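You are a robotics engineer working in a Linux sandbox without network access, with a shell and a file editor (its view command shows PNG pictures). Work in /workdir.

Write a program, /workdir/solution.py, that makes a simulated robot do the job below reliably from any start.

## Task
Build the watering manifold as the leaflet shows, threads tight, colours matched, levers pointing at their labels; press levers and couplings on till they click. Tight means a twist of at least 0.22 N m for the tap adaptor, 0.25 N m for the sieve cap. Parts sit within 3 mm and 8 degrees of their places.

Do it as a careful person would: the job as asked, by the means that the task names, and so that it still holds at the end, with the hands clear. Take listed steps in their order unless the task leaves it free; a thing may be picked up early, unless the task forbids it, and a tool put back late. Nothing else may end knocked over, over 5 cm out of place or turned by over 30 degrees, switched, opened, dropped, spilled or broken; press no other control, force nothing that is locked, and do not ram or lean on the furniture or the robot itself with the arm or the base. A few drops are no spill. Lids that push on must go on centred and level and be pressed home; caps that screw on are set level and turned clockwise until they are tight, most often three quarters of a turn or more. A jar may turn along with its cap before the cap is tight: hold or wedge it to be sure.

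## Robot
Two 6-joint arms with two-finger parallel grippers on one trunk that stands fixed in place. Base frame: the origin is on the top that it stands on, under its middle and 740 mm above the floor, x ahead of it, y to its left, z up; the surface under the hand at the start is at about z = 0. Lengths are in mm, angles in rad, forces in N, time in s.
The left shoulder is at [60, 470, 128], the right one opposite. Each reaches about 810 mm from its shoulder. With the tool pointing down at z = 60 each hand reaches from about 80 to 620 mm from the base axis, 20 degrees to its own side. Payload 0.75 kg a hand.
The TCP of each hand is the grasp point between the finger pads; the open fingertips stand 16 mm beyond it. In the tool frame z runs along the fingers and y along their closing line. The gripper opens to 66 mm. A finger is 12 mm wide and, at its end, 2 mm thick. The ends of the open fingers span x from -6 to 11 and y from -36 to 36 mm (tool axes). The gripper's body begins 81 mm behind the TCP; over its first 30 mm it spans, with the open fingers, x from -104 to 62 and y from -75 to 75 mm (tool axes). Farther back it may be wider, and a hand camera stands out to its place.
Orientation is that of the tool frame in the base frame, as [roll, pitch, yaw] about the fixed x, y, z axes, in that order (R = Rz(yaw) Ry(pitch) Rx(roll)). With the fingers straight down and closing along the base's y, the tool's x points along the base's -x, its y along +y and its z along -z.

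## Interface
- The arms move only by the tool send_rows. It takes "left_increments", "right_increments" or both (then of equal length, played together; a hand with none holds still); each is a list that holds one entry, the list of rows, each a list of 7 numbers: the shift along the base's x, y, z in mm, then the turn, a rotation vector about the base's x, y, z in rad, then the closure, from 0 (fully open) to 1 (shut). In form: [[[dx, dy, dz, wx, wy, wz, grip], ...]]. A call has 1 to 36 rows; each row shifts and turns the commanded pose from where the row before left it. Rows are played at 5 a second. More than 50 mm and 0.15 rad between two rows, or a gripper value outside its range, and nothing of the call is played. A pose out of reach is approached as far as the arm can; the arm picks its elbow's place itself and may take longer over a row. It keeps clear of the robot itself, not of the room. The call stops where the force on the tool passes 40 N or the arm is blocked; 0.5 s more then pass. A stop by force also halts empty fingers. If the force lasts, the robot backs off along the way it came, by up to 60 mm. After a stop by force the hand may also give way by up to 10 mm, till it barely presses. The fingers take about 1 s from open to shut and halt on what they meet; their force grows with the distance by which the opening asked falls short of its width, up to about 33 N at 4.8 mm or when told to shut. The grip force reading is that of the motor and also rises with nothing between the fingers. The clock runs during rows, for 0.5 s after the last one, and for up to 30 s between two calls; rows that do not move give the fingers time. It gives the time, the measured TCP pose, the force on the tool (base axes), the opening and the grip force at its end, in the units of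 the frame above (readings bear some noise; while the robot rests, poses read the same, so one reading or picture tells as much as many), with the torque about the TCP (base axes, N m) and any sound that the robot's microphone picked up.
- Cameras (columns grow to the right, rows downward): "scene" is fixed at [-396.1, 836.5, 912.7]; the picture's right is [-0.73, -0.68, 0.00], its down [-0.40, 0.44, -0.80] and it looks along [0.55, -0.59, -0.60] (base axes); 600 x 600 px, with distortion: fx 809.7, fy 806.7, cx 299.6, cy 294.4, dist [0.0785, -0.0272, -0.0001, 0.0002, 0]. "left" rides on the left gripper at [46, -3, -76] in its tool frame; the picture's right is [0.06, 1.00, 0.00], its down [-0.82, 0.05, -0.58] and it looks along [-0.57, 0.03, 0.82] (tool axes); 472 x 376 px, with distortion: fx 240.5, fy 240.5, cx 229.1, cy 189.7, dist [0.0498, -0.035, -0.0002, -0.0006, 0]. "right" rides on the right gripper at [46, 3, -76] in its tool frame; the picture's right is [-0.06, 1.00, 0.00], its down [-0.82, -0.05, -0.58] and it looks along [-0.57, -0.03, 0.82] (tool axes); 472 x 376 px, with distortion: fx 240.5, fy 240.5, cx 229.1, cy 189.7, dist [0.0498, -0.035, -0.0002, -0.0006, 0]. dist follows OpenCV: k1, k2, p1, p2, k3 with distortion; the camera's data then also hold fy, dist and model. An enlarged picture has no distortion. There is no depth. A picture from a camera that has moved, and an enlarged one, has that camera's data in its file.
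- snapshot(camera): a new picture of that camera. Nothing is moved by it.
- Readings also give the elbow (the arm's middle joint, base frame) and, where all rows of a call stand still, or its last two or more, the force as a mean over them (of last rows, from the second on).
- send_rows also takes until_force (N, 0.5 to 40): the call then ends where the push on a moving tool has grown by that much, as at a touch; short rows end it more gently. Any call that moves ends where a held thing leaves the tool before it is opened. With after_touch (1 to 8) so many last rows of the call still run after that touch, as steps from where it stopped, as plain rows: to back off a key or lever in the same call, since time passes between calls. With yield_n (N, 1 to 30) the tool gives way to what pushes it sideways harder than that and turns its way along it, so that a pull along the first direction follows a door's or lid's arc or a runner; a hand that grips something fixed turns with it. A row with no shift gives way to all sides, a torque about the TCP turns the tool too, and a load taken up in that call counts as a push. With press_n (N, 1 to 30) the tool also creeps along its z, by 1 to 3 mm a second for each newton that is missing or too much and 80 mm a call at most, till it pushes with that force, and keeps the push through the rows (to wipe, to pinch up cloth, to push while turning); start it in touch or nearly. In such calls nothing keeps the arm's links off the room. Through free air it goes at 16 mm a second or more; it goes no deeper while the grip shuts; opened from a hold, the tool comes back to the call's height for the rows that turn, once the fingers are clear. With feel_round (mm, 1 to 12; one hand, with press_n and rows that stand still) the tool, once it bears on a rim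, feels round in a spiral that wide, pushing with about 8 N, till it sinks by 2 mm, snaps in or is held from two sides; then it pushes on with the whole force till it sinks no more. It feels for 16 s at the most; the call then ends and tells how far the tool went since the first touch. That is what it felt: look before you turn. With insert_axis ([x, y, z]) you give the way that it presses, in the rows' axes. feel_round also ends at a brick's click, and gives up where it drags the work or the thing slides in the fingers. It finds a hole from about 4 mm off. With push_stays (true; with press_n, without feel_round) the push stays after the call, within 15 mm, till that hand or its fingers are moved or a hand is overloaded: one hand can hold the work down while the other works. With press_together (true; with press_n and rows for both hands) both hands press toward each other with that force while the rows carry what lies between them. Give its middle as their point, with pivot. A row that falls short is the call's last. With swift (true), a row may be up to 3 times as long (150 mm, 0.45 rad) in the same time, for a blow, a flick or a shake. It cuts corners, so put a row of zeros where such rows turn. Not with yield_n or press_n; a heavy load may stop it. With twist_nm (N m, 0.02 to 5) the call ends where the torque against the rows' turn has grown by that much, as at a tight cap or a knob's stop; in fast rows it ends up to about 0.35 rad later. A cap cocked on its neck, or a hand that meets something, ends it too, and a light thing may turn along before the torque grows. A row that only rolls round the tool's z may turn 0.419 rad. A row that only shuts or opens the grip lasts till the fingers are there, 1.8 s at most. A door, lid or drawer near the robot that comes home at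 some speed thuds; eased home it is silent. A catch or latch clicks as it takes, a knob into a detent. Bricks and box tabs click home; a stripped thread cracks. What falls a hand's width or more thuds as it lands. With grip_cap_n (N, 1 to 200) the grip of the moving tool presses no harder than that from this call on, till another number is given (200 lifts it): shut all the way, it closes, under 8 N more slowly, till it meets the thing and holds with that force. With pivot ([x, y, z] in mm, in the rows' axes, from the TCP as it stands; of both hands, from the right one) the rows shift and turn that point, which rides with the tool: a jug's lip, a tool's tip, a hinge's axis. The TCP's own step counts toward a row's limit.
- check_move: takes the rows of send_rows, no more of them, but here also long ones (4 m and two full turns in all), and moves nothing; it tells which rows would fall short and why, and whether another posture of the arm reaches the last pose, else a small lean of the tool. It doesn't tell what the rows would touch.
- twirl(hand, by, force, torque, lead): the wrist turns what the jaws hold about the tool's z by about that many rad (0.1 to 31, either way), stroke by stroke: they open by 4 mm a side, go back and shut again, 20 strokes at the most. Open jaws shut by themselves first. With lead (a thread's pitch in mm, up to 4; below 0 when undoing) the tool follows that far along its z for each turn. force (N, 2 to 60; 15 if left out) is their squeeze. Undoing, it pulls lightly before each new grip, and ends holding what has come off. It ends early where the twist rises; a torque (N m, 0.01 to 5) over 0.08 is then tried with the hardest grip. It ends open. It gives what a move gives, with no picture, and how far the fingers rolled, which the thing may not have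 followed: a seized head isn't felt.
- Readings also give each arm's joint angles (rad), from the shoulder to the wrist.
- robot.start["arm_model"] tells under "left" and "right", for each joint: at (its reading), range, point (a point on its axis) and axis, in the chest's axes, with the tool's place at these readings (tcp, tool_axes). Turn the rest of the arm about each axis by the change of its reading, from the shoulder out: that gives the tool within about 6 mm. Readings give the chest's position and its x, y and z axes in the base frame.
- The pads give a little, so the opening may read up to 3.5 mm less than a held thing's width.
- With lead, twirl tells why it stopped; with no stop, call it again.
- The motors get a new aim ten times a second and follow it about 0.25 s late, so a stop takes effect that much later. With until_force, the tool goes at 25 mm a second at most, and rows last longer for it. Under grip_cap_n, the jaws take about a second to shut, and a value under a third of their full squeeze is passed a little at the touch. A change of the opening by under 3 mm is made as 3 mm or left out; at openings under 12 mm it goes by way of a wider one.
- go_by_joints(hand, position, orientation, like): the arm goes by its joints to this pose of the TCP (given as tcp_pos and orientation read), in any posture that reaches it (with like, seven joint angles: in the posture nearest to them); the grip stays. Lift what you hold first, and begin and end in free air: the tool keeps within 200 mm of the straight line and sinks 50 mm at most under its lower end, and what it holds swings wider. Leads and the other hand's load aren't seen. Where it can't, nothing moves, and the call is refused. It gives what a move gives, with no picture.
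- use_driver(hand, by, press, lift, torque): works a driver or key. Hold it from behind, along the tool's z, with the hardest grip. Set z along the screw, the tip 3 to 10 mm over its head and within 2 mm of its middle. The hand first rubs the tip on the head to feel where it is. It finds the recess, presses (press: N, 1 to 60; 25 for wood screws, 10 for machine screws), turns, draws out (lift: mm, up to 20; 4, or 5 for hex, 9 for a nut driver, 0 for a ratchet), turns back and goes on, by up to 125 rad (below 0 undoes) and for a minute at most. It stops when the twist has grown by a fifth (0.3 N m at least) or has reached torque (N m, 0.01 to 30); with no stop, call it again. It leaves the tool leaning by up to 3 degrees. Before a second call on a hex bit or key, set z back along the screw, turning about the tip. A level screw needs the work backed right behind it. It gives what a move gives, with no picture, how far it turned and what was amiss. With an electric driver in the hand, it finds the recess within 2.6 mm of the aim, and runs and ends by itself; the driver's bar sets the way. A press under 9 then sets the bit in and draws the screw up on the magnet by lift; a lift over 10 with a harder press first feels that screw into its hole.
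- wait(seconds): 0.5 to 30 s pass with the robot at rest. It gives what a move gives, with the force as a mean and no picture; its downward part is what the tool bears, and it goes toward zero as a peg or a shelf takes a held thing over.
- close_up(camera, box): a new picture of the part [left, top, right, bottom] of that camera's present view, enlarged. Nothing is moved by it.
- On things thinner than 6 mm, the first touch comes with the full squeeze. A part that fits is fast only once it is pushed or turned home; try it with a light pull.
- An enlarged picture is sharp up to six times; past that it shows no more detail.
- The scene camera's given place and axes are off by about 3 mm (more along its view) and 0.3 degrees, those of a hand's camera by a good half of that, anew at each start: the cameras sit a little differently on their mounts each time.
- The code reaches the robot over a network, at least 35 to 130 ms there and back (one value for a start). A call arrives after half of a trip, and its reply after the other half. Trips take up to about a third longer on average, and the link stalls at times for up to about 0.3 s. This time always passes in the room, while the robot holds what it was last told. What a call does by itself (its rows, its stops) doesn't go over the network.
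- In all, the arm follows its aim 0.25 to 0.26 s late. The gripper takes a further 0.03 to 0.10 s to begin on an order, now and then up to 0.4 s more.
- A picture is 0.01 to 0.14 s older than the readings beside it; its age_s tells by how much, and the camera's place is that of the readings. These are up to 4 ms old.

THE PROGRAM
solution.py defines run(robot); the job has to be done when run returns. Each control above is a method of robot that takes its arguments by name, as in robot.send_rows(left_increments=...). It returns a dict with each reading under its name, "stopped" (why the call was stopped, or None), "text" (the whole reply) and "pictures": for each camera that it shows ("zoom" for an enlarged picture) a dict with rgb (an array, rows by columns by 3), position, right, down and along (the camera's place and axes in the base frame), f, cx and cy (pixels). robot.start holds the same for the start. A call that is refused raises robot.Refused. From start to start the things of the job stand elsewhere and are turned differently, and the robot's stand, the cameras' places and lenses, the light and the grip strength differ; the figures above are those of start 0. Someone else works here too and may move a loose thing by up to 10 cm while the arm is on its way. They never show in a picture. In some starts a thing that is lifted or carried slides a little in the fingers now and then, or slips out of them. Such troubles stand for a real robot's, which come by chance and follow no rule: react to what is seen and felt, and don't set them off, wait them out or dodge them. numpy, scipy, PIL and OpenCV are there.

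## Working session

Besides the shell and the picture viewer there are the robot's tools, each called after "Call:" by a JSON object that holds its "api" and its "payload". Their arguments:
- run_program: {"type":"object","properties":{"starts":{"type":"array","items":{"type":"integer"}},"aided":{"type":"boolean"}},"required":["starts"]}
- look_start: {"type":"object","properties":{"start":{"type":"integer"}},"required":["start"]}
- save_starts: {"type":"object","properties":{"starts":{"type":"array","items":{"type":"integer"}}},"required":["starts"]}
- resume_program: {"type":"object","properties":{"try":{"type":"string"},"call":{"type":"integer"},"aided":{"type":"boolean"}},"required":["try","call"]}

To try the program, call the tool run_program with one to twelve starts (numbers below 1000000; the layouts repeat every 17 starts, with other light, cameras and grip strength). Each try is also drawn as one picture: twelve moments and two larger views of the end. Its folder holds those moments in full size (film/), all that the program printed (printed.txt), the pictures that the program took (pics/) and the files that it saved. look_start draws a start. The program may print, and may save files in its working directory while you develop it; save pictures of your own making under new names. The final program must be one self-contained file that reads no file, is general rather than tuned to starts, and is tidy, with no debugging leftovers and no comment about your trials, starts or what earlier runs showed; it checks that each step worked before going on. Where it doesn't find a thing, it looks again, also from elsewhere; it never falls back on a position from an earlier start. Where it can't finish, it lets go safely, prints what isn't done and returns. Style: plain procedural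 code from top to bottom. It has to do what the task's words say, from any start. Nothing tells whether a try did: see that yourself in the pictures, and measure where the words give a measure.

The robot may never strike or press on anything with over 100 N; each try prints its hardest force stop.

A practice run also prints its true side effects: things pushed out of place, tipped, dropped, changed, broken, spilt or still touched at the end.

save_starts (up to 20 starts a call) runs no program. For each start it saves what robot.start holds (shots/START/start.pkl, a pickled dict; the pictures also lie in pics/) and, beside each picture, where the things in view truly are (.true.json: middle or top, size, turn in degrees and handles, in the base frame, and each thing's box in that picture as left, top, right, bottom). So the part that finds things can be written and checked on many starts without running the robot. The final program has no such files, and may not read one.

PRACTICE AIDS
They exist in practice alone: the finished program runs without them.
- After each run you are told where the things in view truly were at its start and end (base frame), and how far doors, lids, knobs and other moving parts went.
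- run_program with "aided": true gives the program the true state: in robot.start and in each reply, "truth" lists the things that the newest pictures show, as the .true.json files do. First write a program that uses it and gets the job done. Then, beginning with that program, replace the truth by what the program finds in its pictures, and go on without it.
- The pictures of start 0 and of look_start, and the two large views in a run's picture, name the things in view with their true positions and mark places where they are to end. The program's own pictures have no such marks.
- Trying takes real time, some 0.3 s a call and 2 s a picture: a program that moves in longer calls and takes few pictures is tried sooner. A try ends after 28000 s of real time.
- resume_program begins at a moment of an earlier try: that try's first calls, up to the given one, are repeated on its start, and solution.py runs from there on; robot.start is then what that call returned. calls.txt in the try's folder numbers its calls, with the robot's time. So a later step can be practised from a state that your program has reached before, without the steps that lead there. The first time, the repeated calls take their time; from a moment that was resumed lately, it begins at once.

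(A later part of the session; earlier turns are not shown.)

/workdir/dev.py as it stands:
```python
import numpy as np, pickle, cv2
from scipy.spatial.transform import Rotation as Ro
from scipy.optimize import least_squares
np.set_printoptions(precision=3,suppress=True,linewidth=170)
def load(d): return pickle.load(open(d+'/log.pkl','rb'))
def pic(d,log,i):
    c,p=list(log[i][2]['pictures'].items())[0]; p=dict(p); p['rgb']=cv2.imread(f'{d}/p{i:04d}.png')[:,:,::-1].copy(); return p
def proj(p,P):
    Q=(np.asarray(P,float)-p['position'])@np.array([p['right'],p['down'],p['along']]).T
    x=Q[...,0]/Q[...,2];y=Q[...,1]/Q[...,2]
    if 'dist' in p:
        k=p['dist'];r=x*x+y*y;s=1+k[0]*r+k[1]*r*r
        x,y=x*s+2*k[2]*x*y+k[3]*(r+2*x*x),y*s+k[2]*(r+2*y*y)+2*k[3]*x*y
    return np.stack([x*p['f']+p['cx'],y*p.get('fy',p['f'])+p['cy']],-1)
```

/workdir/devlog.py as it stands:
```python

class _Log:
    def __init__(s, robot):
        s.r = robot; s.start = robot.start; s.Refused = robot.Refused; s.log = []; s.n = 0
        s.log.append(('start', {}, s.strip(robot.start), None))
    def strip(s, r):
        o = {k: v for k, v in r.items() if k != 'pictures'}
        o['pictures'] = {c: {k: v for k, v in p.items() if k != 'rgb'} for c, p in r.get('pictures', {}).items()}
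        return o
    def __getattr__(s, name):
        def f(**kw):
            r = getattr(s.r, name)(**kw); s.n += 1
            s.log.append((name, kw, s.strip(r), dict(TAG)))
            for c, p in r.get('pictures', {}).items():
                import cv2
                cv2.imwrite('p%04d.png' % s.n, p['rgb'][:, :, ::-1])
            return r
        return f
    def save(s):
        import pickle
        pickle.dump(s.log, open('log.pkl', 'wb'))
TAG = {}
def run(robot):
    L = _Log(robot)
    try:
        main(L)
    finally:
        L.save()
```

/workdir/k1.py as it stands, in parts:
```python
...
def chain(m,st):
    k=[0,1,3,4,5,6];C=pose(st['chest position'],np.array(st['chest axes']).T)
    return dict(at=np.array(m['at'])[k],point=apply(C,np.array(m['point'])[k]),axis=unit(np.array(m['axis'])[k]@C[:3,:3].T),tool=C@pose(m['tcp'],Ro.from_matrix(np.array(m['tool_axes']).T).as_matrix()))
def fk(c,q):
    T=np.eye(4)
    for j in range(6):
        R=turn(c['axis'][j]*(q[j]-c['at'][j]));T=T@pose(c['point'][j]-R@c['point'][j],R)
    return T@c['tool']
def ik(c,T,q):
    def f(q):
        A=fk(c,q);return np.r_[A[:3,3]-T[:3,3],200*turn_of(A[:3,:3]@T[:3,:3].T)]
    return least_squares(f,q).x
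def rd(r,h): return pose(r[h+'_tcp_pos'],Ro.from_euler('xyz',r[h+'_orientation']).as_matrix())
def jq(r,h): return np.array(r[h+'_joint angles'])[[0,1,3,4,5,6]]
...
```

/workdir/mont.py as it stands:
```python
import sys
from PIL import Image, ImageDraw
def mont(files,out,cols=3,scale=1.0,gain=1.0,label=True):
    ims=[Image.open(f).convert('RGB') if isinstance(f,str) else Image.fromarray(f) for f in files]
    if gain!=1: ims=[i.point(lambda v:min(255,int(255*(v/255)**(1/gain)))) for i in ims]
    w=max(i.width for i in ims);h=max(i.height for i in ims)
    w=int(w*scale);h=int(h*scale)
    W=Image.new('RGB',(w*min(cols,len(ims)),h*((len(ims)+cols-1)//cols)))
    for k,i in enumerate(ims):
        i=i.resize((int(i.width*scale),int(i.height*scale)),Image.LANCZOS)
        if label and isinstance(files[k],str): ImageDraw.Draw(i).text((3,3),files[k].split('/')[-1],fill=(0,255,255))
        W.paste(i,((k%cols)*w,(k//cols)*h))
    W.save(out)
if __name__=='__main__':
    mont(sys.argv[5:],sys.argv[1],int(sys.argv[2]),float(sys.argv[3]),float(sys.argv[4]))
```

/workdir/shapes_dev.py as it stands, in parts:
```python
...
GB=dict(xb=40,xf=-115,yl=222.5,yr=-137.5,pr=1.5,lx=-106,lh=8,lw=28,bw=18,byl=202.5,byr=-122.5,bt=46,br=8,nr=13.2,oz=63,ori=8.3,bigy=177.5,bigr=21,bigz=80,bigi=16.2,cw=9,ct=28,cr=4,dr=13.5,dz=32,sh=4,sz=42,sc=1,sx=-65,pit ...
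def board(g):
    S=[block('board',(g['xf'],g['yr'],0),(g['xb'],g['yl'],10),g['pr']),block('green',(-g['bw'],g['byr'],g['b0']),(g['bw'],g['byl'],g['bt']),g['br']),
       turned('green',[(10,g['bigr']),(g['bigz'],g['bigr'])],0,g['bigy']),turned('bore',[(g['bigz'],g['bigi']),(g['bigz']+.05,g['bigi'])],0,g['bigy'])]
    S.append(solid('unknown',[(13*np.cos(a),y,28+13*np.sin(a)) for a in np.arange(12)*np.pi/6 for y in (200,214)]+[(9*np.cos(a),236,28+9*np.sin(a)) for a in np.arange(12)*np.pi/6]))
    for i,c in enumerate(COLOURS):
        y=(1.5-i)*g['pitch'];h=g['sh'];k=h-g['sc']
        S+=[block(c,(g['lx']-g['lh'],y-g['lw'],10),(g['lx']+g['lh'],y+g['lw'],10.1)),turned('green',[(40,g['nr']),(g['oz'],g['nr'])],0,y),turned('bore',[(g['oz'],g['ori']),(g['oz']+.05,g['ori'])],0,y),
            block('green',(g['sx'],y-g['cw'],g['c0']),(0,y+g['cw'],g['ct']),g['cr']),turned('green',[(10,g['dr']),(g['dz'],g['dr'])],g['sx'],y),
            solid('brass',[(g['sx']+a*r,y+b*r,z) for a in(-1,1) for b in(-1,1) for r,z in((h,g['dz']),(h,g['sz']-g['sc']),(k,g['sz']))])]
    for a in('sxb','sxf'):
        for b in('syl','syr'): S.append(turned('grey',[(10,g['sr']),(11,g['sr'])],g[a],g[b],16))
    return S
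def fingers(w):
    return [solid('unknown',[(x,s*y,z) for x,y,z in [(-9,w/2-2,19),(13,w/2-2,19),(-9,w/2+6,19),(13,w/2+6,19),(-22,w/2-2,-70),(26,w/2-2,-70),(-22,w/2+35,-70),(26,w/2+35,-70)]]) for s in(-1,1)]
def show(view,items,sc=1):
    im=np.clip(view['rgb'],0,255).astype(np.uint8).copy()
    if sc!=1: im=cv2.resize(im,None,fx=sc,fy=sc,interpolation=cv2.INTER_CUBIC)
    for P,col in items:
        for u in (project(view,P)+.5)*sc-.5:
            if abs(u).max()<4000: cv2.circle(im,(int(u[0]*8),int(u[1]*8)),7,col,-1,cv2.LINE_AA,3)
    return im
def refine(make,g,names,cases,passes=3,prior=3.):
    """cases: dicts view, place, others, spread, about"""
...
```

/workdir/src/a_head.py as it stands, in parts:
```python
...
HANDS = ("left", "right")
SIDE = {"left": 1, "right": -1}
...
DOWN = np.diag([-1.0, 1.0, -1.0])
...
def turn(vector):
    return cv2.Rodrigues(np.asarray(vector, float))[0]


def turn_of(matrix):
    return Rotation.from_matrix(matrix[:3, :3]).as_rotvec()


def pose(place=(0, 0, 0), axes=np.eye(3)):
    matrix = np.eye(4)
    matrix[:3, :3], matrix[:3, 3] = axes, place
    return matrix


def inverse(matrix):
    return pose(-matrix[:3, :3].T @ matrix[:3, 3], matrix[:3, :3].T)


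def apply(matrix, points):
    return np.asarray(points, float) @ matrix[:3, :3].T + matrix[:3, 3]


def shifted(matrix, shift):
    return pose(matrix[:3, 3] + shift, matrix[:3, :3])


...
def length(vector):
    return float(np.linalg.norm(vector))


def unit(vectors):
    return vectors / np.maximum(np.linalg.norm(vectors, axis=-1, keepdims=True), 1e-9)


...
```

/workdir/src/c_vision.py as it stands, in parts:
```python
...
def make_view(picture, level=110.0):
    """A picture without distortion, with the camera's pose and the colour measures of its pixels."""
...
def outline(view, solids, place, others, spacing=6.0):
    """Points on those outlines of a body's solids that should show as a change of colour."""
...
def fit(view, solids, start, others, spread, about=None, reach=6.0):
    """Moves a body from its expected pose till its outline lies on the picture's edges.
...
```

```bash
cd /workdir
sed -n '/^def chain/,/^def jq/p' k1.py > kin_dev.txt
cat src/a_head.py kin_dev.txt > e4.py; cat >> e4.py <<'E'
Ro=Rotation
def main(robot):
    st=dict(robot.start);C={h:chain(st['arm_model'][h],st) for h in HANDS}
    cmd={h:rd(st,h) for h in HANDS}
    for h in HANDS: cmd[h][:3,:3]=DOWN
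    def go(h,T,g=0):
        d=T[:3,3]-cmd[h][:3,3]; w=turn_of(T[:3,:3]@cmd[h][:3,:3].T)
        n=int(max(length(d)/35,length(w)/0.12))+1
        cmd[h]=T; TAG.update(h=h,T=T)
        r=robot.send_rows(**{h+'_increments':[[list(d/n)+list(w/n)+[g]]*n+[[0]*6+[g]]]})
        st.update(r)
        if r['stopped']: print(r['stopped']); cmd[h]=rd(st,h)
    go('right',pose([300,-500,330],DOWN));go('left',pose([300,500,330],DOWN))
    B={0:(357.3,-94.5,0),1:(360.5,-96.3,0),4:(309.9,-131.2,0),5:(360.5,3.7,0),7:(311,62,.006),9:(363,-94.6,0)}
    b=np.array(B[{337:0,356:9}.get(round(robot.start['left_tcp_pos'][0]),None) if 0 else START(robot)])
    rng=np.random.default_rng(int(robot.start['left_tcp_pos'][0]*10))
    for h in HANDS:
        k=0
        while k<26:
            t=b+[rng.uniform(-70,-10),rng.uniform(-90,170),30]
            lean=rng.normal(0,.05,2) if k<16 else rng.normal(0,.3,2)
            R=turn([*lean,0])@turn(Z*rng.uniform(-1.4,1.4))@DOWN
            v=R@unit(np.array([-.3,0,1]));p=t-v*rng.uniform(150,330)-R@[46,0,-76]
            T=pose(p,R)
            if not(125<p[2]<300 and 170<p[0]<b[0]+10 and p[1]*SIDE[h]>-60):continue
            if apply(T,[[-104,75,-81],[-104,-75,-81]])[:,2].min()<150:continue
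            q=ik(C[h],T,jq(st,h))
            if abs(fk(C[h],q)-T).max()>.01 or q[2]<.3 or abs(q[5])>2.8 or not .5<q[4]<2.1 or length(turn_of(R@cmd[h][:3,:3].T))>2:continue
            go(h,T);k+=1
            robot.close_up(camera=h,box=[0,0,472,376])
            if k%4==0: robot.close_up(camera=h,box=[118,20,354,208])
        go(h,shifted(cmd[h],Z*40));go(h,pose([300,SIDE[h]*500,330],DOWN))
E
python3 - >> e4.py <<'E'
import pickle
d={s:pickle.load(open(f'/workdir/shots/{s}/start.pkl','rb'))['left_tcp_pos'] for s in (0,1,4,5,7,9)}
print(f"def START(robot):\n    d={d}\n    return min(d,key=lambda s:length(np.array(d[s])-robot.start['left_tcp_pos']))")
E
cat e4.py devlog.py > solution.py
```

```text
(no output)
```

Call:
{"api": "run_program", "payload": {"starts": [0,5,7,9]}}

```text
start 0: the program ran to its end; ended at 153 s after 122 calls; force stops 0; side effects: none; picture: runs/008_start0/film.png
truly, at the start (base frame, mm): check valve middle [208.0, -115.0, 12.0], turned -118.0 degrees; check valve middle [193.0, 93.0, 12.0], turned -173.0 degrees; check valve middle [432.0, 262.0, 12.0], turned 110.0 degrees; check valve middle [432.0, 36.0, 12.0], turned -167.0 degrees; mesh sieve middle [377.0, 409.0, 23.0], turned 146.0 degrees; tap adaptor middle [210.0, -54.0, 22.0], turned 45.0 degrees; red hose coupling middle [428.0, -88.0, 15.0], turned 149.0 degrees; red tap lever middle [479.0, -344.0, 8.0], turned 122.0 degrees; tap adaptor middle [430.0, 190.0, 22.0], turned 44.0 degrees; yellow hose coupling middle [279.0, -493.0, 15.0], turned -122.0 degrees; yellow tap lever middle [393.0, -309.0, 8.0], turned -52.0 degrees; tap adaptor middle [597.0, 255.0, 22.0], turned 50.0 degrees; blue hose coupling middle [456.0, -257.0, 15.0],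 turned -100.0 degrees; blue tap lever middle [436.0, -497.0, 8.0], turned 25.0 degrees; tap adaptor middle [196.0, 397.0, 22.0], turned 156.0 degrees; orange hose coupling middle [447.0, -163.0, 15.0], turned 153.0 degrees
truly, at the end (base frame, mm): check valve middle [208.0, -115.0, 12.0], turned -118.0 degrees; check valve middle [193.0, 93.0, 12.0], turned -173.0 degrees; check valve middle [432.0, 262.0, 12.0], turned 110.0 degrees; check valve middle [432.0, 36.0, 12.0], turned -167.0 degrees; mesh sieve middle [377.0, 409.0, 23.0], turned 146.0 degrees; tap adaptor middle [210.0, -54.0, 22.0], turned 45.0 degrees; red hose coupling middle [428.0, -88.0, 15.0], turned 149.0 degrees; red tap lever middle [479.0, -344.0, 8.0], turned 122.0 degrees; tap adaptor middle [430.0, 190.0, 22.0], turned 44.0 degrees; yellow hose coupling middle [279.0, -493.0, 15.0], turned -122.0 degrees; yellow tap lever middle [393.0, -309.0, 8.0], turned -52.0 degrees; tap adaptor middle [597.0, 255.0, 22.0], turned 50.0 degrees; blue hose coupling middle [456.0, -257.0, 15.0], turned -100.0 degrees; blue tap lever middle [436.0, -497.0, 8.0], turned 25.0 degrees; tap adaptor middle [196.0, 397.0, 22.0], turned 156.0 degrees; orange hose coupling middle [447.0, -163.0, 15.0], turned 153.0 degrees

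start 5: the program ran to its end; ended at 160 s after 122 calls; force stops 0; side effects: none; picture: runs/008_start5/film.png
truly, at the start (base frame, mm): check valve middle [159.0, 172.0, 12.0], turned -58.0 degrees; check valve middle [234.0, 383.0, 12.0], turned -148.0 degrees; check valve middle [161.0, 219.0, 12.0], turned 137.0 degrees; check valve middle [160.0, 332.0, 12.0], turned 154.0 degrees; tap adaptor middle [135.0, 79.0, 22.0], turned 147.0 degrees; red hose coupling middle [383.0, -275.0, 15.0], turned -2.0 degrees; red tap lever middle [340.0, -190.0, 8.0], turned 60.0 degrees; tap adaptor middle [454.0, 140.0, 22.0], turned -113.0 degrees; yellow hose coupling middle [212.0, -127.0, 15.0], turned -32.0 degrees; yellow tap lever middle [144.0, -147.0, 8.0], turned -52.0 degrees; tap adaptor middle [294.0, 504.0, 22.0], turned 34.0 degrees; blue hose coupling middle [377.0, -378.0, 15.0], turned -5.0 degrees; blue tap lever middle [204.0, -430.0, 8.0], turned 87.0 degrees; tap adaptor middle [549.0, 326.0, 22.0], turned 35.0 degrees; orange hose coupling middle [187.0, -29.0, 15.0], turned -92.0 degrees; orange tap lever middle [169.0, -255.0, 8.0], turned 147.0 degrees
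truly, at the end (base frame, mm): check valve middle [159.0, 172.0, 12.0], turned -58.0 degrees; check valve middle [234.0, 383.0, 12.0], turned -148.0 degrees; check valve middle [161.0, 219.0, 12.0], turned 137.0 degrees; check valve middle [160.0, 332.0, 12.0], turned 154.0 degrees; mesh sieve middle [461.0, 349.0, 23.0], turned -82.0 degrees; tap adaptor middle [135.0, 79.0, 22.0], turned 147.0 degrees; red hose coupling middle [383.0, -275.0, 15.0], turned -2.0 degrees; red tap lever middle [340.0, -190.0, 8.0], turned 60.0 degrees; tap adaptor middle [454.0, 140.0, 22.0], turned -113.0 degrees; yellow hose coupling middle [212.0, -127.0, 15.0], turned -32.0 degrees; yellow tap lever middle [144.0, -147.0, 8.0], turned -52.0 degrees; tap adaptor middle [294.0, 504.0, 22.0], turned 34.0 degrees; blue hose coupling middle [377.0, -378.0, 15.0], turned -5.0 degrees; blue tap lever middle [204.0, -430.0, 8.0], turned 87.0 degrees; tap adaptor middle [549.0, 326.0, 22.0], turned 35.0 degrees; orange hose coupling middle [187.0, -29.0, 15.0], turned -92.0 degrees

start 7: the program ran to its end; ended at 140 s after 122 calls; force stops 0; side effects: none; picture: runs/008_start7/film.png
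truly, at the start (base frame, mm): check valve middle [101.0, 299.0, 12.0], turned 38.0 degrees; check valve middle [-4.0, 323.0, 12.0], turned -83.0 degrees; check valve middle [145.0, 362.0, 12.0], turned -108.0 degrees; check valve middle [298.0, 545.0, 12.0], turned -72.0 degrees; mesh sieve middle [329.0, 601.0, 23.0], turned -97.0 degrees; tap adaptor middle [100.0, 215.0, 22.0], turned -29.0 degrees; red hose coupling middle [466.0, -205.0, 15.0], turned 5.0 degrees; red tap lever middle [143.0, -271.0, 8.0], turned -24.0 degrees; tap adaptor middle [188.0, 580.0, 22.0], turned -55.0 degrees; yellow hose coupling middle [140.0, -346.0, 15.0], turned -153.0 degrees; yellow tap lever middle [137.0, -82.0, 8.0], turned -146.0 degrees; tap adaptor middle [204.0, 388.0, 22.0], turned 96.0 degrees; blue hose coupling middle [118.0, 61.0, 15.0], turned 97.0 degrees; blue tap lever middle [237.0, -245.0, 8.0], turned 135.0 degrees; tap adaptor middle [380.0, -13.0, 22.0], turned 112.0 degrees; orange hose coupling middle [106.0, -156.0, 15.0], turned -24.0 degrees
truly, at the end (base frame, mm): check valve middle [101.0, 299.0, 12.0], turned 38.0 degrees; check valve middle [-4.0, 323.0, 12.0], turned -83.0 degrees; check valve middle [145.0, 362.0, 12.0], turned -108.0 degrees; check valve middle [298.0, 545.0, 12.0], turned -72.0 degrees; mesh sieve middle [329.0, 601.0, 23.0], turned -97.0 degrees; tap adaptor middle [100.0, 215.0, 22.0], turned -29.0 degrees; red hose coupling middle [466.0, -205.0, 15.0], turned 5.0 degrees; red tap lever middle [143.0, -271.0, 8.0], turned -24.0 degrees; tap adaptor middle [188.0, 580.0, 22.0], turned -55.0 degrees; yellow hose coupling middle [140.0, -346.0, 15.0], turned -153.0 degrees; yellow tap lever middle [137.0, -82.0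, 8.0], turned -146.0 degrees; tap adaptor middle [204.0, 388.0, 22.0], turned 96.0 degrees; blue hose coupling middle [118.0, 61.0, 15.0], turned 97.0 degrees; blue tap lever middle [237.0, -245.0, 8.0], turned 135.0 degrees; tap adaptor middle [380.0, -13.0, 22.0], turned 112.0 degrees; orange hose coupling middle [106.0, -156.0, 15.0], turned -24.0 degrees

start 9: the program ran to its end; ended at 141 s after 122 calls; force stops 0; side effects: none; picture: runs/008_start9/film.png
truly, at the start (base frame, mm): check valve middle [469.0, 238.0, 12.0], turned -24.0 degrees; check valve middle [455.0, 78.0, 12.0], turned 117.0 degrees; check valve middle [199.0, 314.0, 12.0], turned -160.0 degrees; check valve middle [143.0, 130.0, 12.0], turned -177.0 degrees; mesh sieve middle [386.0, 325.0, 23.0], turned 149.0 degrees; tap adaptor middle [360.0, 218.0, 22.0], turned 35.0 degrees; red hose coupling middle [268.0, -484.0, 15.0], turned -81.0 degrees; red tap lever middle [429.0, -309.0, 8.0], turned 133.0 degrees; tap adaptor middle [567.0, 347.0, 22.0], turned -94.0 degrees; yellow hose coupling middle [339.0, -331.0, 15.0], turned 25.0 degrees; yellow tap lever middle [445.0, -104.0, 8.0], turned -104.0 degrees; tap adaptor middle [209.0, 182.0, 22.0], turned 112.0 degrees; blue hose coupling middle [215.0, -23.0, 15.0], turned -125.0 degrees; blue tap lever middle [338.0, -409.0, 8.0], turned -3.0 degrees; tap adaptor middle [93.0, 311.0, 22.0], turned 26.0 degrees; orange hose coupling middle [193.0, -109.0, 15.0], turned -108.0 degrees
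truly, at the end (base frame, mm): check valve middle [469.0, 238.0, 12.0], turned -24.0 degrees; check valve middle [455.0, 78.0, 12.0], turned 117.0 degrees; check valve middle [199.0, 314.0, 12.0], turned -160.0 degrees; check valve middle [143.0, 130.0, 12.0], turned -177.0 degrees; mesh sieve middle [386.0, 325.0, 23.0], turned 149.0 degrees; tap adaptor middle [360.0, 218.0, 22.0], turned 35.0 degrees; red hose coupling middle [268.0, -484.0, 15.0], turned -81.0 degrees; red tap lever middle [429.0, -309.0, 8.0], turned 133.0 degrees; tap adaptor middle [567.0, 347.0, 22.0], turned -94.0 degrees; yellow hose coupling middle [339.0, -331.0, 15.0], turned 25.0 degrees; yellow tap lever middle [445.0, -104.0, 8.0], turned -104.0 degrees; tap adaptor middle [209.0, 182.0, 22.0], turned 112.0 degrees; blue hose coupling middle [215.0, -23.0, 15.0], turned -125.0 degrees; blue tap lever middle [338.0, -409.0, 8.0], turned -3.0 degrees; tap adaptor middle [93.0, 311.0, 22.0], turned 26.0 degrees; orange hose coupling middle [193.0, -109.0, 15.0], turned -108.0 degrees
```

```bash
cd /workdir; python3 - <<'E'
s=open('shapes_dev.py').read()
import re
s=re.sub(r"GB=dict\(.*\)\n","GB=dict(xb=39.3,xf=-114,yl=221.7,yr=-137,lx=-105,lh=8,lw=28,bw=19.7,byl=201.5,byr=-122.3,bt=47.2,br=7,nr=13.4,oz=64.5,ori=8.5,bigy=177.5,bigr=22,bigz=81.3,bigi=16.3,cw=9.5,ct=29,cr=6,dr=13.7,dz=33,sh=3.6,sz=42,sc=1,sx=-65,pitch=65,sxb=30,sxf=-80,syl=212.5,syr=-129,sr=4,b0=12,c0=10,bz=11,bz0=0,bigr2=22)\n",s)
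s=s.replace("(g['xf'],g['yr'],0),(g['xb'],g['yl'],10),g['pr'])","(g['xf'],g['yr'],g['bz0']),(g['xb'],g['yl'],g['bz']))").replace("[(10,g['bigr'])","[(g['bz'],g['bigr2'])").replace("y-g['lw'],10)","y-g['lw'],g['bz'])").replace("y+g['lw'],10.1)","y+g['lw'],g['bz']+.1)").replace("(10,g['dr'])","(g['bz'],g['dr'])").replace("[(10,g['sr']),(11,g['sr'])]","[(g['bz'],g['sr']),(g['bz']+.6,g['sr'])]")
open('shapes_dev.py','w').write(s)
E
cat > g5.py <<'E'
from k1 import *
from mont import mont
import time
B={0:(357.3,-94.5,0),5:(360.5,3.7,0),7:(311,62,.006),9:(363,-94.6,0)}
cases=[];S=board(GB);F=fingers(66);t0=time.time()
for s in B:
    d=f'runs/008_start{s}';log=load(d);st=log[0][2];pl0=pose((B[s][0],B[s][1],0),turn(Z*B[s][2]))
    for i,(n,kw,r,t) in enumerate(log):
        if n=='send_rows': st=r
        if n=='close_up':
            h=kw['camera'];v=make_view(pic(d,log,i));T=rd(st,h);pl=pl0;sp=np.array([15,15,15,.08,.08,.08])
            zoom=kw['box'][0]>0
            if zoom: pl=cases[-1]['place']
            else:
                pl,sh,_=fit(v,S,pl,[(F,T)],sp,T,reach=45)
                pl,sh,_=fit(v,S,pl,[(F,T)],sp,T,reach=10)
            pl,sh,I=fit(v,S,pl,[(F,T)],sp,T)
            v['maps']={}
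            cases.append(dict(view=v,place=pl,others=[(F,T)],spread=sp,about=T,s=s,h=h,i=i,q=jq(st,h),zoom=zoom,share=sh,pl0=pl0,st=st,cmd=t['T']))
            print(f'{sh:.2f}',end=' ')
print(time.time()-t0)
mont([show(c['view'],[(outline(c['view'],S,c['place'],c['others'])[0],(255,0,255))]) for c in cases[::33]],'v/a.png',4,1)
for c in cases:
    for k in ('warm','cool','light'): c['view'][k]=c['view'][k].astype(np.float16)
    c['view']['rgb']=c['view']['rgb'].astype(np.uint8)
pickle.dump(cases,open('g5.pkl','wb'))
E
time python3 g5.py
```

```text
0.84 0.84 0.86 0.86 0.75 0.83 0.77 0.82 0.81 0.71 0.80 0.88 0.91 0.76 0.75 0.87 0.82 0.84 0.92 0.75 0.81 0.87 0.85 0.82 0.79 0.85 0.82 0.82 0.81 0.68 0.86 0.91 0.89 0.91 0.83 0.82 0.78 0.84 0.86 0.85 0.87 0.70 0.86 0.89 0.84 0.86 0.86 0.90 0.84 0.90 0.87 0.79 0.85 0.83 0.87 0.76 0.72 0.87 0.83 0.78 0.87 0.89 0.84 0.84 0.89 0.91 0.87 0.85 0.79 0.87 0.89 0.91 0.84 0.78 0.91 0.84 0.82 0.88 0.84 0.88 0.86 0.90 0.86 0.87 0.92 0.94 0.88 0.84 0.88 0.83 0.88 0.82 0.91 0.72 0.95 0.90 0.92 0.87 0.86 0.89 0.75 0.86 0.86 0.90 0.88 0.85 0.93 0.86 0.79 0.85 0.78 0.84 0.90 0.91 0.89 0.82 0.85 0.86 0.91 0.84 0.84 0.92 0.84 0.91 0.86 0.85 0.81 0.93 0.85 0.87 0.86 0.79 0.82 0.88 0.86 0.78 0.83 0.70 0.83 0.89 0.83 0.74 0.55 0.91 0.89 0.86 0.89 0.82 0.89 0.87 0.83 0.83 0.70 0.89 0.85 0.85 0.87 0.81 0.84 0.78 0.81 0.84 0.85 0.82 0.74 0.83 0.82 0.81 0.78 0.83 0.82 0.77 0.80 0.74 0.67 0.84 0.85 0.85 0.83 0.76 0.79 0.80 0.91 0.83 0.69 0.87 0.67 0.78 0.81 0.76 0.82 0.90 0.82 0.82 0.85 0.83 0.79 0.84 0.81 0.83 0.88 0.73 0.79 0.82 0.84 0.88 0.70 0.87 0.77 0.81 0.84 0.76 0.92 0.88 0.88 0.89 0.69 0.82 0.82 0.82 0.82 0.78 0.84 0.87 0.91 0.92 0.81 0.85 0.74 0.86 0.90 0.90 0.83 0.75 0.84 0.89 0.87 0.85 0.84 0.90 0.86 0.91 0.80 0.78 0.85 0.92 0.91 0.89 0.87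 0.89 0.84 0.91 0.80 0.86 0.86 0.91 48.2563271522522
real	0m50.176s
user	1m29.221s
sys	0m4.187s
```

View /workdir/v/a.png

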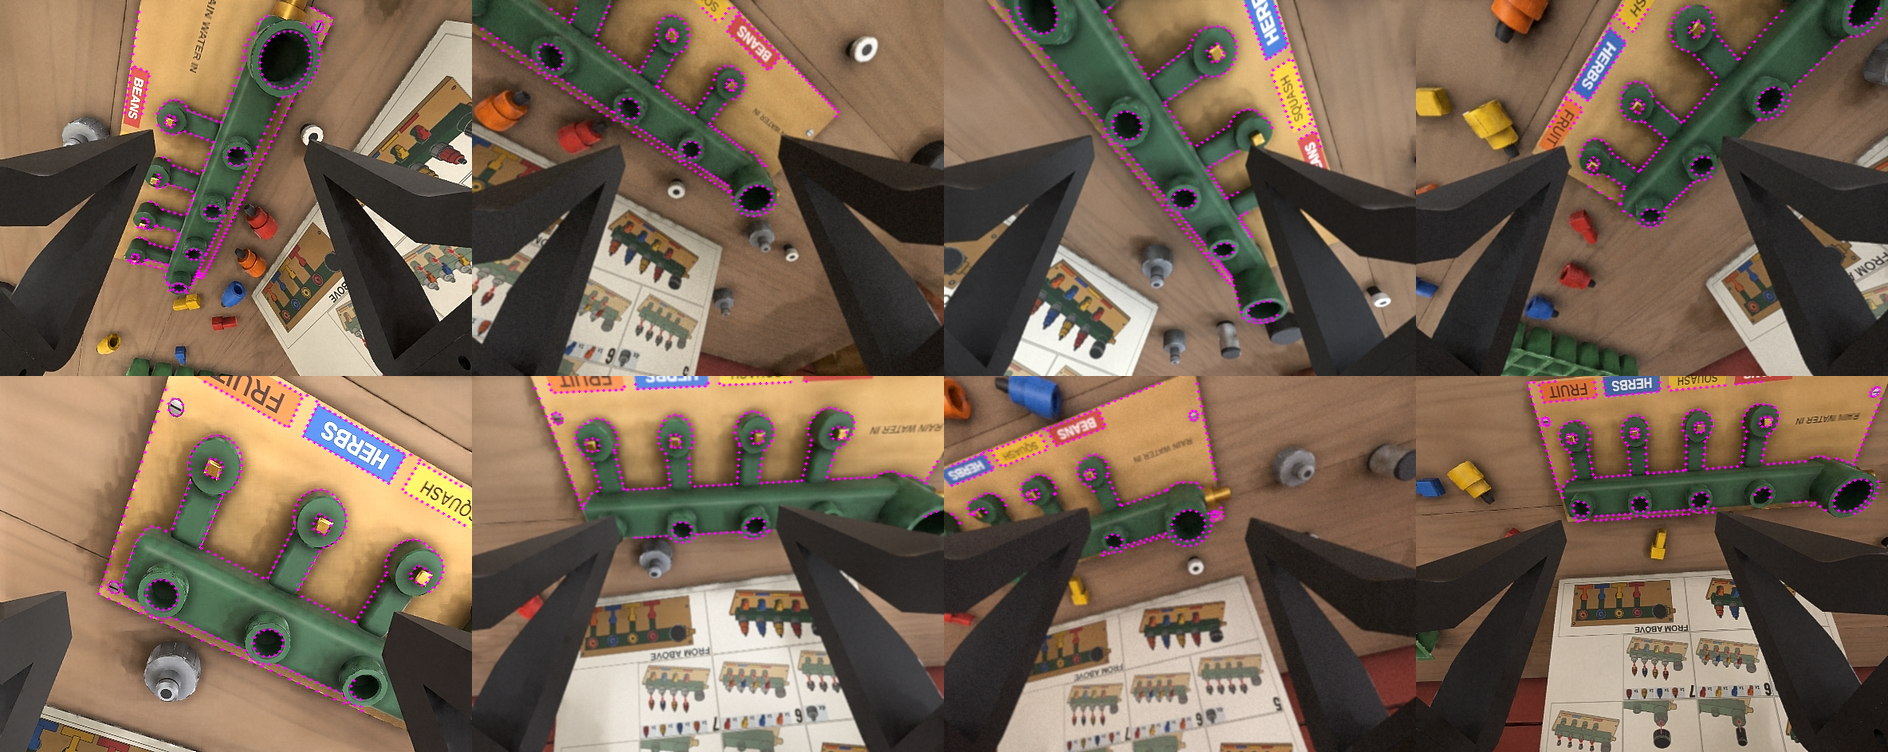

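```bash
cd /workdir; export OMP_NUM_THREADS=1 OPENBLAS_NUM_THREADS=1; cat > g6.py <<'E'
from k1 import *
cases=pickle.load(open('g5.pkl','rb'))
def wake(c):
    v=c['view']=dict(c['view']);v['maps']={}
    for k in ('warm','cool','light','rgb'): v[k]=v[k].astype(np.float32)
    return c
sub=[wake(dict(c)) for c in cases if c['zoom']][::2]+[wake(dict(c)) for c in cases if not c['zoom']][::8]
g=refine(board,GB,[k for k in GB if k not in('pitch','sc','bz','sx')],sub,4);print(g)
pickle.dump(g,open('gb.pkl','wb'))
S=board(g);out=[]
for c in cases:
    c=wake(dict(c));c['place'],c['share'],c['info']=fit(c['view'],S,c['place'],c['others'],c['spread'],c['about'])
    c['cam']=c['view']['camera'];del c['view'],c['others'];out.append(c)
pickle.dump(out,open('g6.pkl','wb'))
for c in out[:40]:
    E=inverse(c['about'])@c['pl0']@inverse(c['place'])@c['about'];R=c['about'][:3,:3]
    print(c['h'][0],int(c['zoom']),c['q'].round(2),(R@E[:3,3]).round(1),np.degrees(R@turn_of(E)).round(2),np.sqrt(np.diag(np.linalg.inv(c['info']))[:3]).round(1))
E
time python3 g6.py
```

```text
share 0.805 step 1.28
share 0.829 step 0.76
share 0.831 step 0.59
share 0.831 step 0.19
{'xb': 39.03, 'xf': -114.84, 'yl': 221.69, 'yr': -137.09, 'lx': -105.08, 'lh': 8.08, 'lw': 27.99, 'bw': 19.42, 'byl': 201.22, 'byr': -122.23, 'bt': 46.78, 'br': 7.5, 'nr': 13.44, 'oz': 63.31, 'ori': 8.43, 'bigy': 177.49, 'bigr': 22.39, 'bigz': 80.34, 'bigi': 16.16, 'cw': 9.73, 'ct': 30.02, 'cr': 8.79, 'dr': 13.64, 'dz': 32.59, 'sh': 3.33, 'sz': 43.06, 'sc': 1, 'sx': -65, 'pitch': 65, 'sxb': 29.43, 'sxf': -79.81, 'syl': 212.3, 'syr': -128.67, 'sr': 3.85, 'b0': 10.22, 'c0': 9.72, 'bz': 11, 'bz0': 0.54, 'bigr2': 21.13}
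l 0 [ 1.    0.62  0.81 -0.02  1.77 -0.28] [-1.5 -2.9 -1.5] [-0.52 -0.28  1.28] [0.4 0.6 0.5]
l 0 [1.03 0.61 0.93 0.01 1.71 1.68] [ 0.2 -4.7 -0.6] [ 0.43 -0.49  1.39] [0.7 0.6 0.3]
l 0 [ 1.08  0.45  0.97 -0.02  1.64  0.48] [-1.9 -3.5 -0.4] [-0.34 -0.47  1.31] [1.3 0.9 0.4]
l 0 [1.04 0.37 1.08 0.01 1.66 0.29] [-1.5 -4.5 -0.3] [-0.16 -0.35  1.58] [1.2 1.3 0.5]
l 1 [1.04 0.37 1.08 0.01 1.66 0.29] [-1.5 -3.6 -0.6] [-0.28 -0.22  1.32] [0.5 0.6 0.3]
l 0 [ 1.01  0.52  1.06  0.04  1.47 -0.31] [-1.3 -1.9 -2.3] [-0.87 -0.1   1.13] [0.3 0.5 0.4]
l 0 [1.06 0.48 1.26 0.02 1.39 0.07] [-1.4 -3.7 -0.7] [-0.19 -0.09  1.38] [0.3 0.5 0.2]
l 0 [ 1.1   0.64  0.91 -0.03  1.7   0.87] [-1.3 -4.1 -0.6] [-0.2  -0.69  1.26] [0.9 0.5 0.2]
l 0 [ 1.09  0.56  1.   -0.06  1.62  0.86] [-1.8 -3.7 -0.4] [-0.31 -0.8   1.23] [1.  0.5 0.3]
l 1 [ 1.09  0.56  1.   -0.06  1.62  0.86] [-0.9 -4.  -0.8] [-0.23 -0.38  1.2 ] [0.6 0.3 0.2]
l 0 [0.99 0.65 0.92 0.04 1.69 1.28] [ 0.9 -4.3 -0.9] [ 0.18 -0.14  1.25] [0.6 0.4 0.3]
l 0 [1.07 0.41 0.98 0.01 1.73 1.09] [-0.4 -3.7 -0.1] [-0.12 -0.41  1.35] [1.5 0.8 0.5]
l 0 [1.01 0.45 1.01 0.04 1.67 2.  ] [ 0.9 -5.2 -0.5] [ 0.73 -0.23  1.52] [1.4 0.9 0.5]
l 0 [1.06 0.63 0.85 0.   1.68 0.4 ] [-0.7 -3.7 -1. ] [-0.18 -0.18  1.38] [0.6 0.5 0.3]
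l 1 [1.06 0.63 0.85 0.   1.68 0.4 ] [-1.5 -3.8 -0.7] [-0.11 -0.39  1.38] [0.4 0.5 0.2]
l 0 [1.02 0.42 1.   0.02 1.74 1.14] [ 1.1 -3.8 -0.5] [-0.08 -0.06  1.34] [1.3 0.7 0.5]
l 0 [ 1.11  0.84  0.51 -0.06  1.8   0.55] [-1.6 -3.6 -0.8] [-0.47 -0.49  1.24] [0.5 0.4 0.2]
l 0 [1.01 0.38 1.09 0.09 1.66 0.72] [-0.5 -3.7 -0.5] [-0.07 -0.36  1.4 ] [1.5 0.7 0.5]
l 0 [ 1.13  0.36  1.13 -0.07  1.64  1.49] [-1.3 -4.  -0.2] [-0.14 -0.64  1.24] [1.6 0.9 0.5]
l 1 [ 1.13  0.36  1.13 -0.07  1.64  1.49] [ 0.7 -3.7 -0.3] [-0.29 -0.05  1.24] [1.  0.7 0.3]
l 0 [0.94 0.41 1.2  0.14 1.59 0.52] [-0.4 -4.  -0.5] [ 0.16 -0.36  1.44] [1.  0.6 0.4]
l 0 [ 1.3   0.27  1.49 -0.3   0.96  2.57] [-1.9 -2.6  0.5] [-0.32  0.08  1.06] [0.8 1.  0.5]
l 0 [1.01 0.45 1.3  0.22 1.2  1.37] [ 0.6 -2.7 -0.4] [-0.05  0.15  1.28] [0.5 0.3 0.2]
l 0 [ 1.34  0.76  0.65 -0.31  1.69  2.51] [-0.8 -4.1 -0.3] [-0.04 -0.34  1.22] [0.6 1.  0.4]
l 1 [ 1.34  0.76  0.65 -0.31  1.69  2.51] [ 0.9 -4.9 -0.2] [0.16 0.24 1.43] [0.6 0.6 0.3]
l 0 [1.04 0.48 1.1  0.07 1.64 1.28] [ 0.5 -3.5 -0.7] [ 0.01 -0.27  1.28] [1.2 0.6 0.3]
l 0 [ 0.96  0.42  1.42  0.61  0.88 -0.24] [-1.5 -0.6 -0.8] [-0.16  0.32  1.27] [0.5 0.6 0.3]
l 0 [ 1.15  0.38  1.37 -0.12  1.35  0.03] [-2.6 -3.4 -0.6] [-0.58 -0.34  1.2 ] [0.4 0.7 0.3]
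l 0 [1.   0.41 1.25 0.18 1.4  1.69] [ 1.  -2.9 -0.5] [ 0.22 -0.06  1.39] [0.8 0.6 0.3]
l 1 [1.   0.41 1.25 0.18 1.4  1.69] [ 1.5 -2.3 -0.1] [-0.12  0.14  1.42] [0.7 0.9 0.4]
l 0 [ 0.86 -0.02  1.55  0.2   1.4   0.72] [-0.2 -2.6  0.4] [-0.12 -0.05  1.3 ] [1.8 0.8 0.8]
l 0 [0.93 0.22 1.57 0.45 0.87 2.03] [ 0.7 -0.7 -0.9] [0.21 0.53 1.23] [0.6 0.6 0.3]
r 0 [0.97 0.51 0.85 0.09 1.85 0.88] [-2.4 -4.1 -1.7] [ 1.39  2.62 -1.48] [1.3 0.7 0.3]
r 0 [1.05 0.64 0.72 0.   1.78 0.32] [-2.  -5.6 -2.6] [ 1.54  2.81 -1.5 ] [0.9 0.7 0.4]
r 0 [ 0.83  0.16  1.66 -0.02  1.34 -0.22] [-2.6 -2.8 -4. ] [ 2.01  2.67 -2.65] [0.4 0.5 0.3]
r 0 [ 0.98  0.32  1.35 -0.05  1.57  1.33] [-3.5 -2.2 -3.6] [ 1.3   2.51 -2.37] [0.8 0.6 0.3]
r 1 [ 0.98  0.32  1.35 -0.05  1.57  1.33] [-3.8 -1.4 -4. ] [ 0.98  2.46 -2.44] [0.4 0.4 0.2]
r 0 [0.96 0.14 1.37 0.   1.61 1.24] [-2.2 -3.3 -2.9] [ 1.65  2.96 -1.85] [1.3 0.8 0.5]
r 0 [ 0.98  0.06  1.6  -0.05  1.5   0.3 ] [-3.6 -4.8 -3.7] [ 2.11  2.73 -2.26] [1.5 1.5 0.7]
r 0 [ 1.07  0.4   0.91 -0.01  1.92  2.01] [-3.6 -3.7 -2.8] [ 1.1   2.37 -1.33] [1.6 1.5 0.7]
real	0m31.634s
user	0m30.711s
sys	0m0.916s
```

```bash
cd /workdir; export OMP_NUM_THREADS=1 OPENBLAS_NUM_THREADS=1; cat > g7.py <<'E'
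from k1 import *
cs=pickle.load(open('g6.pkl','rb'))
def frames(c,q):
    T=np.eye(4);P=[];A=[]
    for j in range(6):
        P.append(apply(T,c['point'][j]));A.append(T[:3,:3]@c['axis'][j])
        R=turn(c['axis'][j]*(q[j]-c['at'][j]));T=T@pose(c['point'][j]-R@c['point'][j],R)
    return T@c['tool'],np.array(P),np.array(A)
def grav(c,q):
    T,P,A=frames(c,q)
    M=[(1,.8,P[1]*.3+P[2]*.7),(2,.4,P[2]*.6+P[4]*.4),(3,.4,P[2]*.15+P[4]*.85),(4,.15,apply(T,[0,0,-160])),(5,.55,apply(T,[-8,0,-95]))]
    return np.array([sum(m*9.81e-3*np.cross(p-P[j],-Z)@A[j] for k,m,p in M if k>=j) for j in range(6)])
D={}
for s in (0,5,7,9):
    st=load(f'runs/008_start{s}')[0][2];C={h:chain(st['arm_model'][h],st) for h in HANDS};rows=[];last={h:jq(st,h) for h in HANDS};sg={}
    for c in cs:
        if c['s']!=s: continue
        h=c['h'];T0=c['about'];T,P,A=frames(C[h],c['q'])
        if not c['zoom']: sg[h]=np.clip((c['q']-last[h])/.01,-1,1);last[h]=c['q']
        J=np.vstack([np.cross(A,T[:3,3]-P).T,A.T]);R=T0[:3,:3];W=np.kron(np.eye(2),R)
        E=c['pl0']@inverse(c['place'])@T0;e=np.r_[E[:3,3]-T0[:3,3],turn_of(E[:3,:3]@R.T)]
        cov=W@np.linalg.inv(c['info'])@W.T+np.diag([.3,.3,.3,.0012,.0012,.0012])**2
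        d=T0[:3,3]-c['pl0'][:3,3];Bd=np.eye(6);Bd[:3,3:]=np.cross(np.eye(3),d).T
        tau=J.T@np.r_[np.array(c['st'][h+'_ft_force'])*1e-3,np.array(c['st'][h+'_moment'])]
        g=grav(C[h],c['q'])
        rows.append(dict(h=h,e=e,L=np.linalg.cholesky(np.linalg.inv(cov)).T,B=Bd,F=dict(off=J,mount=W,grav=J*g,gsign=J*np.tanh(g/.05),back=J*sg[h],tau=J*tau,scale=J*(c['q']-[1,.5,1,0,1.5,0]),sin=J*np.sin(c['q']),cos=J*np.cos(c['q'])),R=R,zoom=c['zoom']))
    D[s]=rows
PR=dict(off=[.03]*6,mount=[2,2,2,.004,.004,.004],grav=[.001,.01,.01,.03,.03,.03],gsign=[.005]*6,back=[.005]*6,tau=[.01,.01,.01,.03,.03,.03],scale=[.02]*6,sin=[.02]*6,cos=[.02]*6)
def run(names,verbose=False,pr=PR):
    tot=[];n=6*len(names);E=[]
    for s,rows in D.items():
        A=[];b=[]
        for r in rows:
            M=np.zeros((6,6+2*n));M[:,:6]=r['B'];k=6+n*(r['h']=='right');M[:,k:k+n]=np.hstack([r['F'][m] for m in names]);r['M']=M
            A.append(r['L']@M);b.append(r['L']@r['e'])
        A=np.vstack(A);b=np.concatenate(b);p=np.r_[3,3,1,.0005,.0005,.005,np.tile(np.concatenate([pr[m] for m in names]),2)]
        x=np.linalg.solve(A.T@A+np.diag(p**-2.),A.T@b);tot.append(np.mean((A@x-b)**2))
        for r in rows:
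            d=r['e']-r['M']@x;E.append(np.r_[d[:3]+np.cross(d[3:],r['R']@[0,0,120]),np.degrees(d[3:])])
        if verbose:
            print(s,'board',x[:6])
            for i,h in enumerate(HANDS): print('  ',h[0],{m:(x[6+n*i+6*j:][:6]*(1000 if m!='mount' else np.r_[1,1,1,1e3,1e3,1e3])).round(1).tolist() for j,m in enumerate(names)})
    print(names,np.round(tot,2),np.std(E,0))
if __name__=='__main__':
  for nm in (['off'],['off','mount'],['off','mount','grav'],['off','mount','gsign'],['off','mount','back'],['off','mount','tau'],['off','mount','scale'],['off','mount','grav','back'],['off','mount','grav','gsign','back','tau','scale']): run(nm)
  run(['off','mount'],True,{**PR,'mount':[5,5,5,.03,.03,.03]})
  run(['off','mount','grav','back'],True)
E
time python3 g7.py
```

```text
['off'] [1.75 1.53 3.05 2.73] [0.869 0.875 0.544 0.256 0.266 0.093]
['off', 'mount'] [0.64 0.38 0.67 0.53] [0.354 0.315 0.473 0.196 0.23  0.084]
['off', 'mount', 'grav'] [0.59 0.36 0.62 0.43] [0.338 0.308 0.447 0.192 0.224 0.082]
['off', 'mount', 'gsign'] [0.63 0.37 0.65 0.53] [0.348 0.32  0.474 0.193 0.227 0.082]
['off', 'mount', 'back'] [0.61 0.36 0.64 0.49] [0.338 0.31  0.457 0.194 0.228 0.083]
['off', 'mount', 'tau'] [0.6  0.37 0.66 0.48] [0.335 0.316 0.453 0.192 0.227 0.085]
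['off', 'mount', 'scale'] [0.6  0.36 0.63 0.43] [0.338 0.296 0.462 0.191 0.226 0.079]
['off', 'mount', 'grav', 'back'] [0.58 0.34 0.6  0.42] [0.329 0.307 0.439 0.191 0.223 0.082]
['off', 'mount', 'grav', 'gsign', 'back', 'tau', 'scale'] [0.54 0.31 0.57 0.39] [0.318 0.294 0.421 0.186 0.219 0.077]
0 board [-1.451 -1.979 -4.219  0.001  0.002  0.003]
   l {'off': [-0.4, 0.5, -0.3, -2.2, -4.4, 8.7], 'mount': [0.1, -1.2, -3.5, 0.2, -5.3, -11.2]}
   r {'off': [-17.4, 0.3, -6.9, 47.0, 13.2, 11.6], 'mount': [0.9, -0.6, 0.7, -4.3, -2.0, 10.2]}
5 board [ 1.293 -1.643 -1.856 -0.     0.     0.002]
   l {'off': [-6.7, -2.8, 5.8, 26.5, -25.7, -0.7], 'mount': [1.4, -0.1, 0.0, -5.5, -1.4, 3.5]}
   r {'off': [12.6, 8.0, -1.8, -41.3, -14.2, 39.0], 'mount': [1.8, 0.2, -0.1, -3.0, -3.0, 39.4]}
7 board [ 0.908  4.502 -3.09  -0.     0.002 -0.003]
   l {'off': [-20.2, -5.5, 3.3, 39.2, 1.9, -9.9], 'mount': [-0.8, -1.1, -1.4, 0.2, -2.8, 5.6]}
   r {'off': [10.1, -0.4, 3.2, -15.1, -28.5, 34.2], 'mount': [-1.8, 0.7, 2.4, 1.1, -3.2, 38.8]}
9 board [ 5.392 -2.137 -2.376  0.001  0.001 -0.001]
   l {'off': [17.2, 8.3, -7.0, -43.0, -0.2, -0.7], 'mount': [-0.3, 1.3, 1.1, 1.0, -2.7, 2.9]}
   r {'off': [9.8, 2.7, 0.4, -21.1, -6.4, -22.4], 'mount': [1.9, 2.1, -1.6, -2.0, -1.6, -20.7]}
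['off', 'mount'] [0.64 0.38 0.66 0.53] [0.353 0.314 0.473 0.194 0.23  0.084]
0 board [-1.127 -2.737 -3.995  0.001  0.002  0.002]
   l {'off': [-0.4, -8.3, -7.0, -2.1, -4.9, 20.7], 'mount': [0.1, -1.2, -2.9, -0.1, -5.1, -0.4], 'grav': [0.0, 0.7, 3.1, 2.8, -3.0, -11.5], 'back': [0.1, 0.1, 0.1, -0.0, 0.1, 0.0]}
   r {'off': [-16.6, 6.0, 10.1, 47.6, 13.5, 21.2], 'mount': [1.0, -0.6, 0.3, -4.8, -2.2, 0.4], 'grav': [0.0, -0.4, -5.5, -1.7, -1.6, -7.2], 'back': [-0.1, -0.5, -0.1, -0.3, -0.0, -0.1]}
5 board [ 0.594 -1.645 -1.732 -0.     0.     0.001]
   l {'off': [-7.9, 1.9, 2.6, 26.6, -25.0, -5.0], 'mount': [1.5, 0.1, -0.2, -5.0, -1.5, 0.1], 'grav': [0.0, -0.3, 0.2, -3.6, -0.4, -12.4], 'back': [-0.2, 0.1, 0.3, -0.3, 0.1, -0.3]}
   r {'off': [11.5, 14.3, 2.7, -41.3, -13.8, 75.8], 'mount': [1.8, 0.2, -0.2, -2.9, -3.0, 1.4], 'grav': [0.0, -0.6, -1.9, -1.6, 3.0, -10.8], 'back': [0.0, 0.2, 0.2, 0.1, 0.2, -0.1]}
7 board [ 1.337  4.96  -2.912 -0.001  0.002 -0.003]
   l {'off': [-19.4, -4.8, 4.2, 39.9, 0.3, -14.9], 'mount': [-0.8, -1.2, -1.9, -0.1, -2.9, 0.2], 'grav': [0.0, 0.0, -0.0, 0.3, -6.6, -11.1], 'back': [-0.1, 0.0, 0.4, -0.0, 0.3, -0.3]}
   r {'off': [10.3, -8.0, 6.5, -14.8, -27.6, 72.1], 'mount': [-1.9, 0.7, 3.7, 1.2, -3.4, 1.4], 'grav': [0.0, 0.6, -0.4, 8.3, 8.6, -15.2], 'back': [-0.0, 0.2, 0.4, -0.3, 0.2, -0.1]}
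9 board [ 3.762 -1.891 -1.59   0.     0.001  0.   ]
   l {'off': [14.3, 21.8, -8.4, -43.2, -0.4, -7.5], 'mount': [-0.1, 1.4, 0.3, 1.0, -2.9, 0.2], 'grav': [0.0, -1.0, -1.1, -9.5, -3.4, 3.4], 'back': [-0.0, -0.1, 0.1, -0.0, 0.1, 0.1]}
   r {'off': [6.8, 11.8, -2.4, -21.3, -4.9, -43.8], 'mount': [1.9, 1.9, -1.2, -3.4, -1.6, -0.8], 'grav': [0.0, -0.8, -0.6, -0.4, 1.3, 4.1], 'back': [-0.1, -0.0, 0.2, -0.0, 0.1, 0.1]}
['off', 'mount', 'grav', 'back'] [0.58 0.34 0.6  0.42] [0.329 0.307 0.439 0.191 0.223 0.082]
real	0m0.703s
user	0m0.649s
sys	0m0.036s
```

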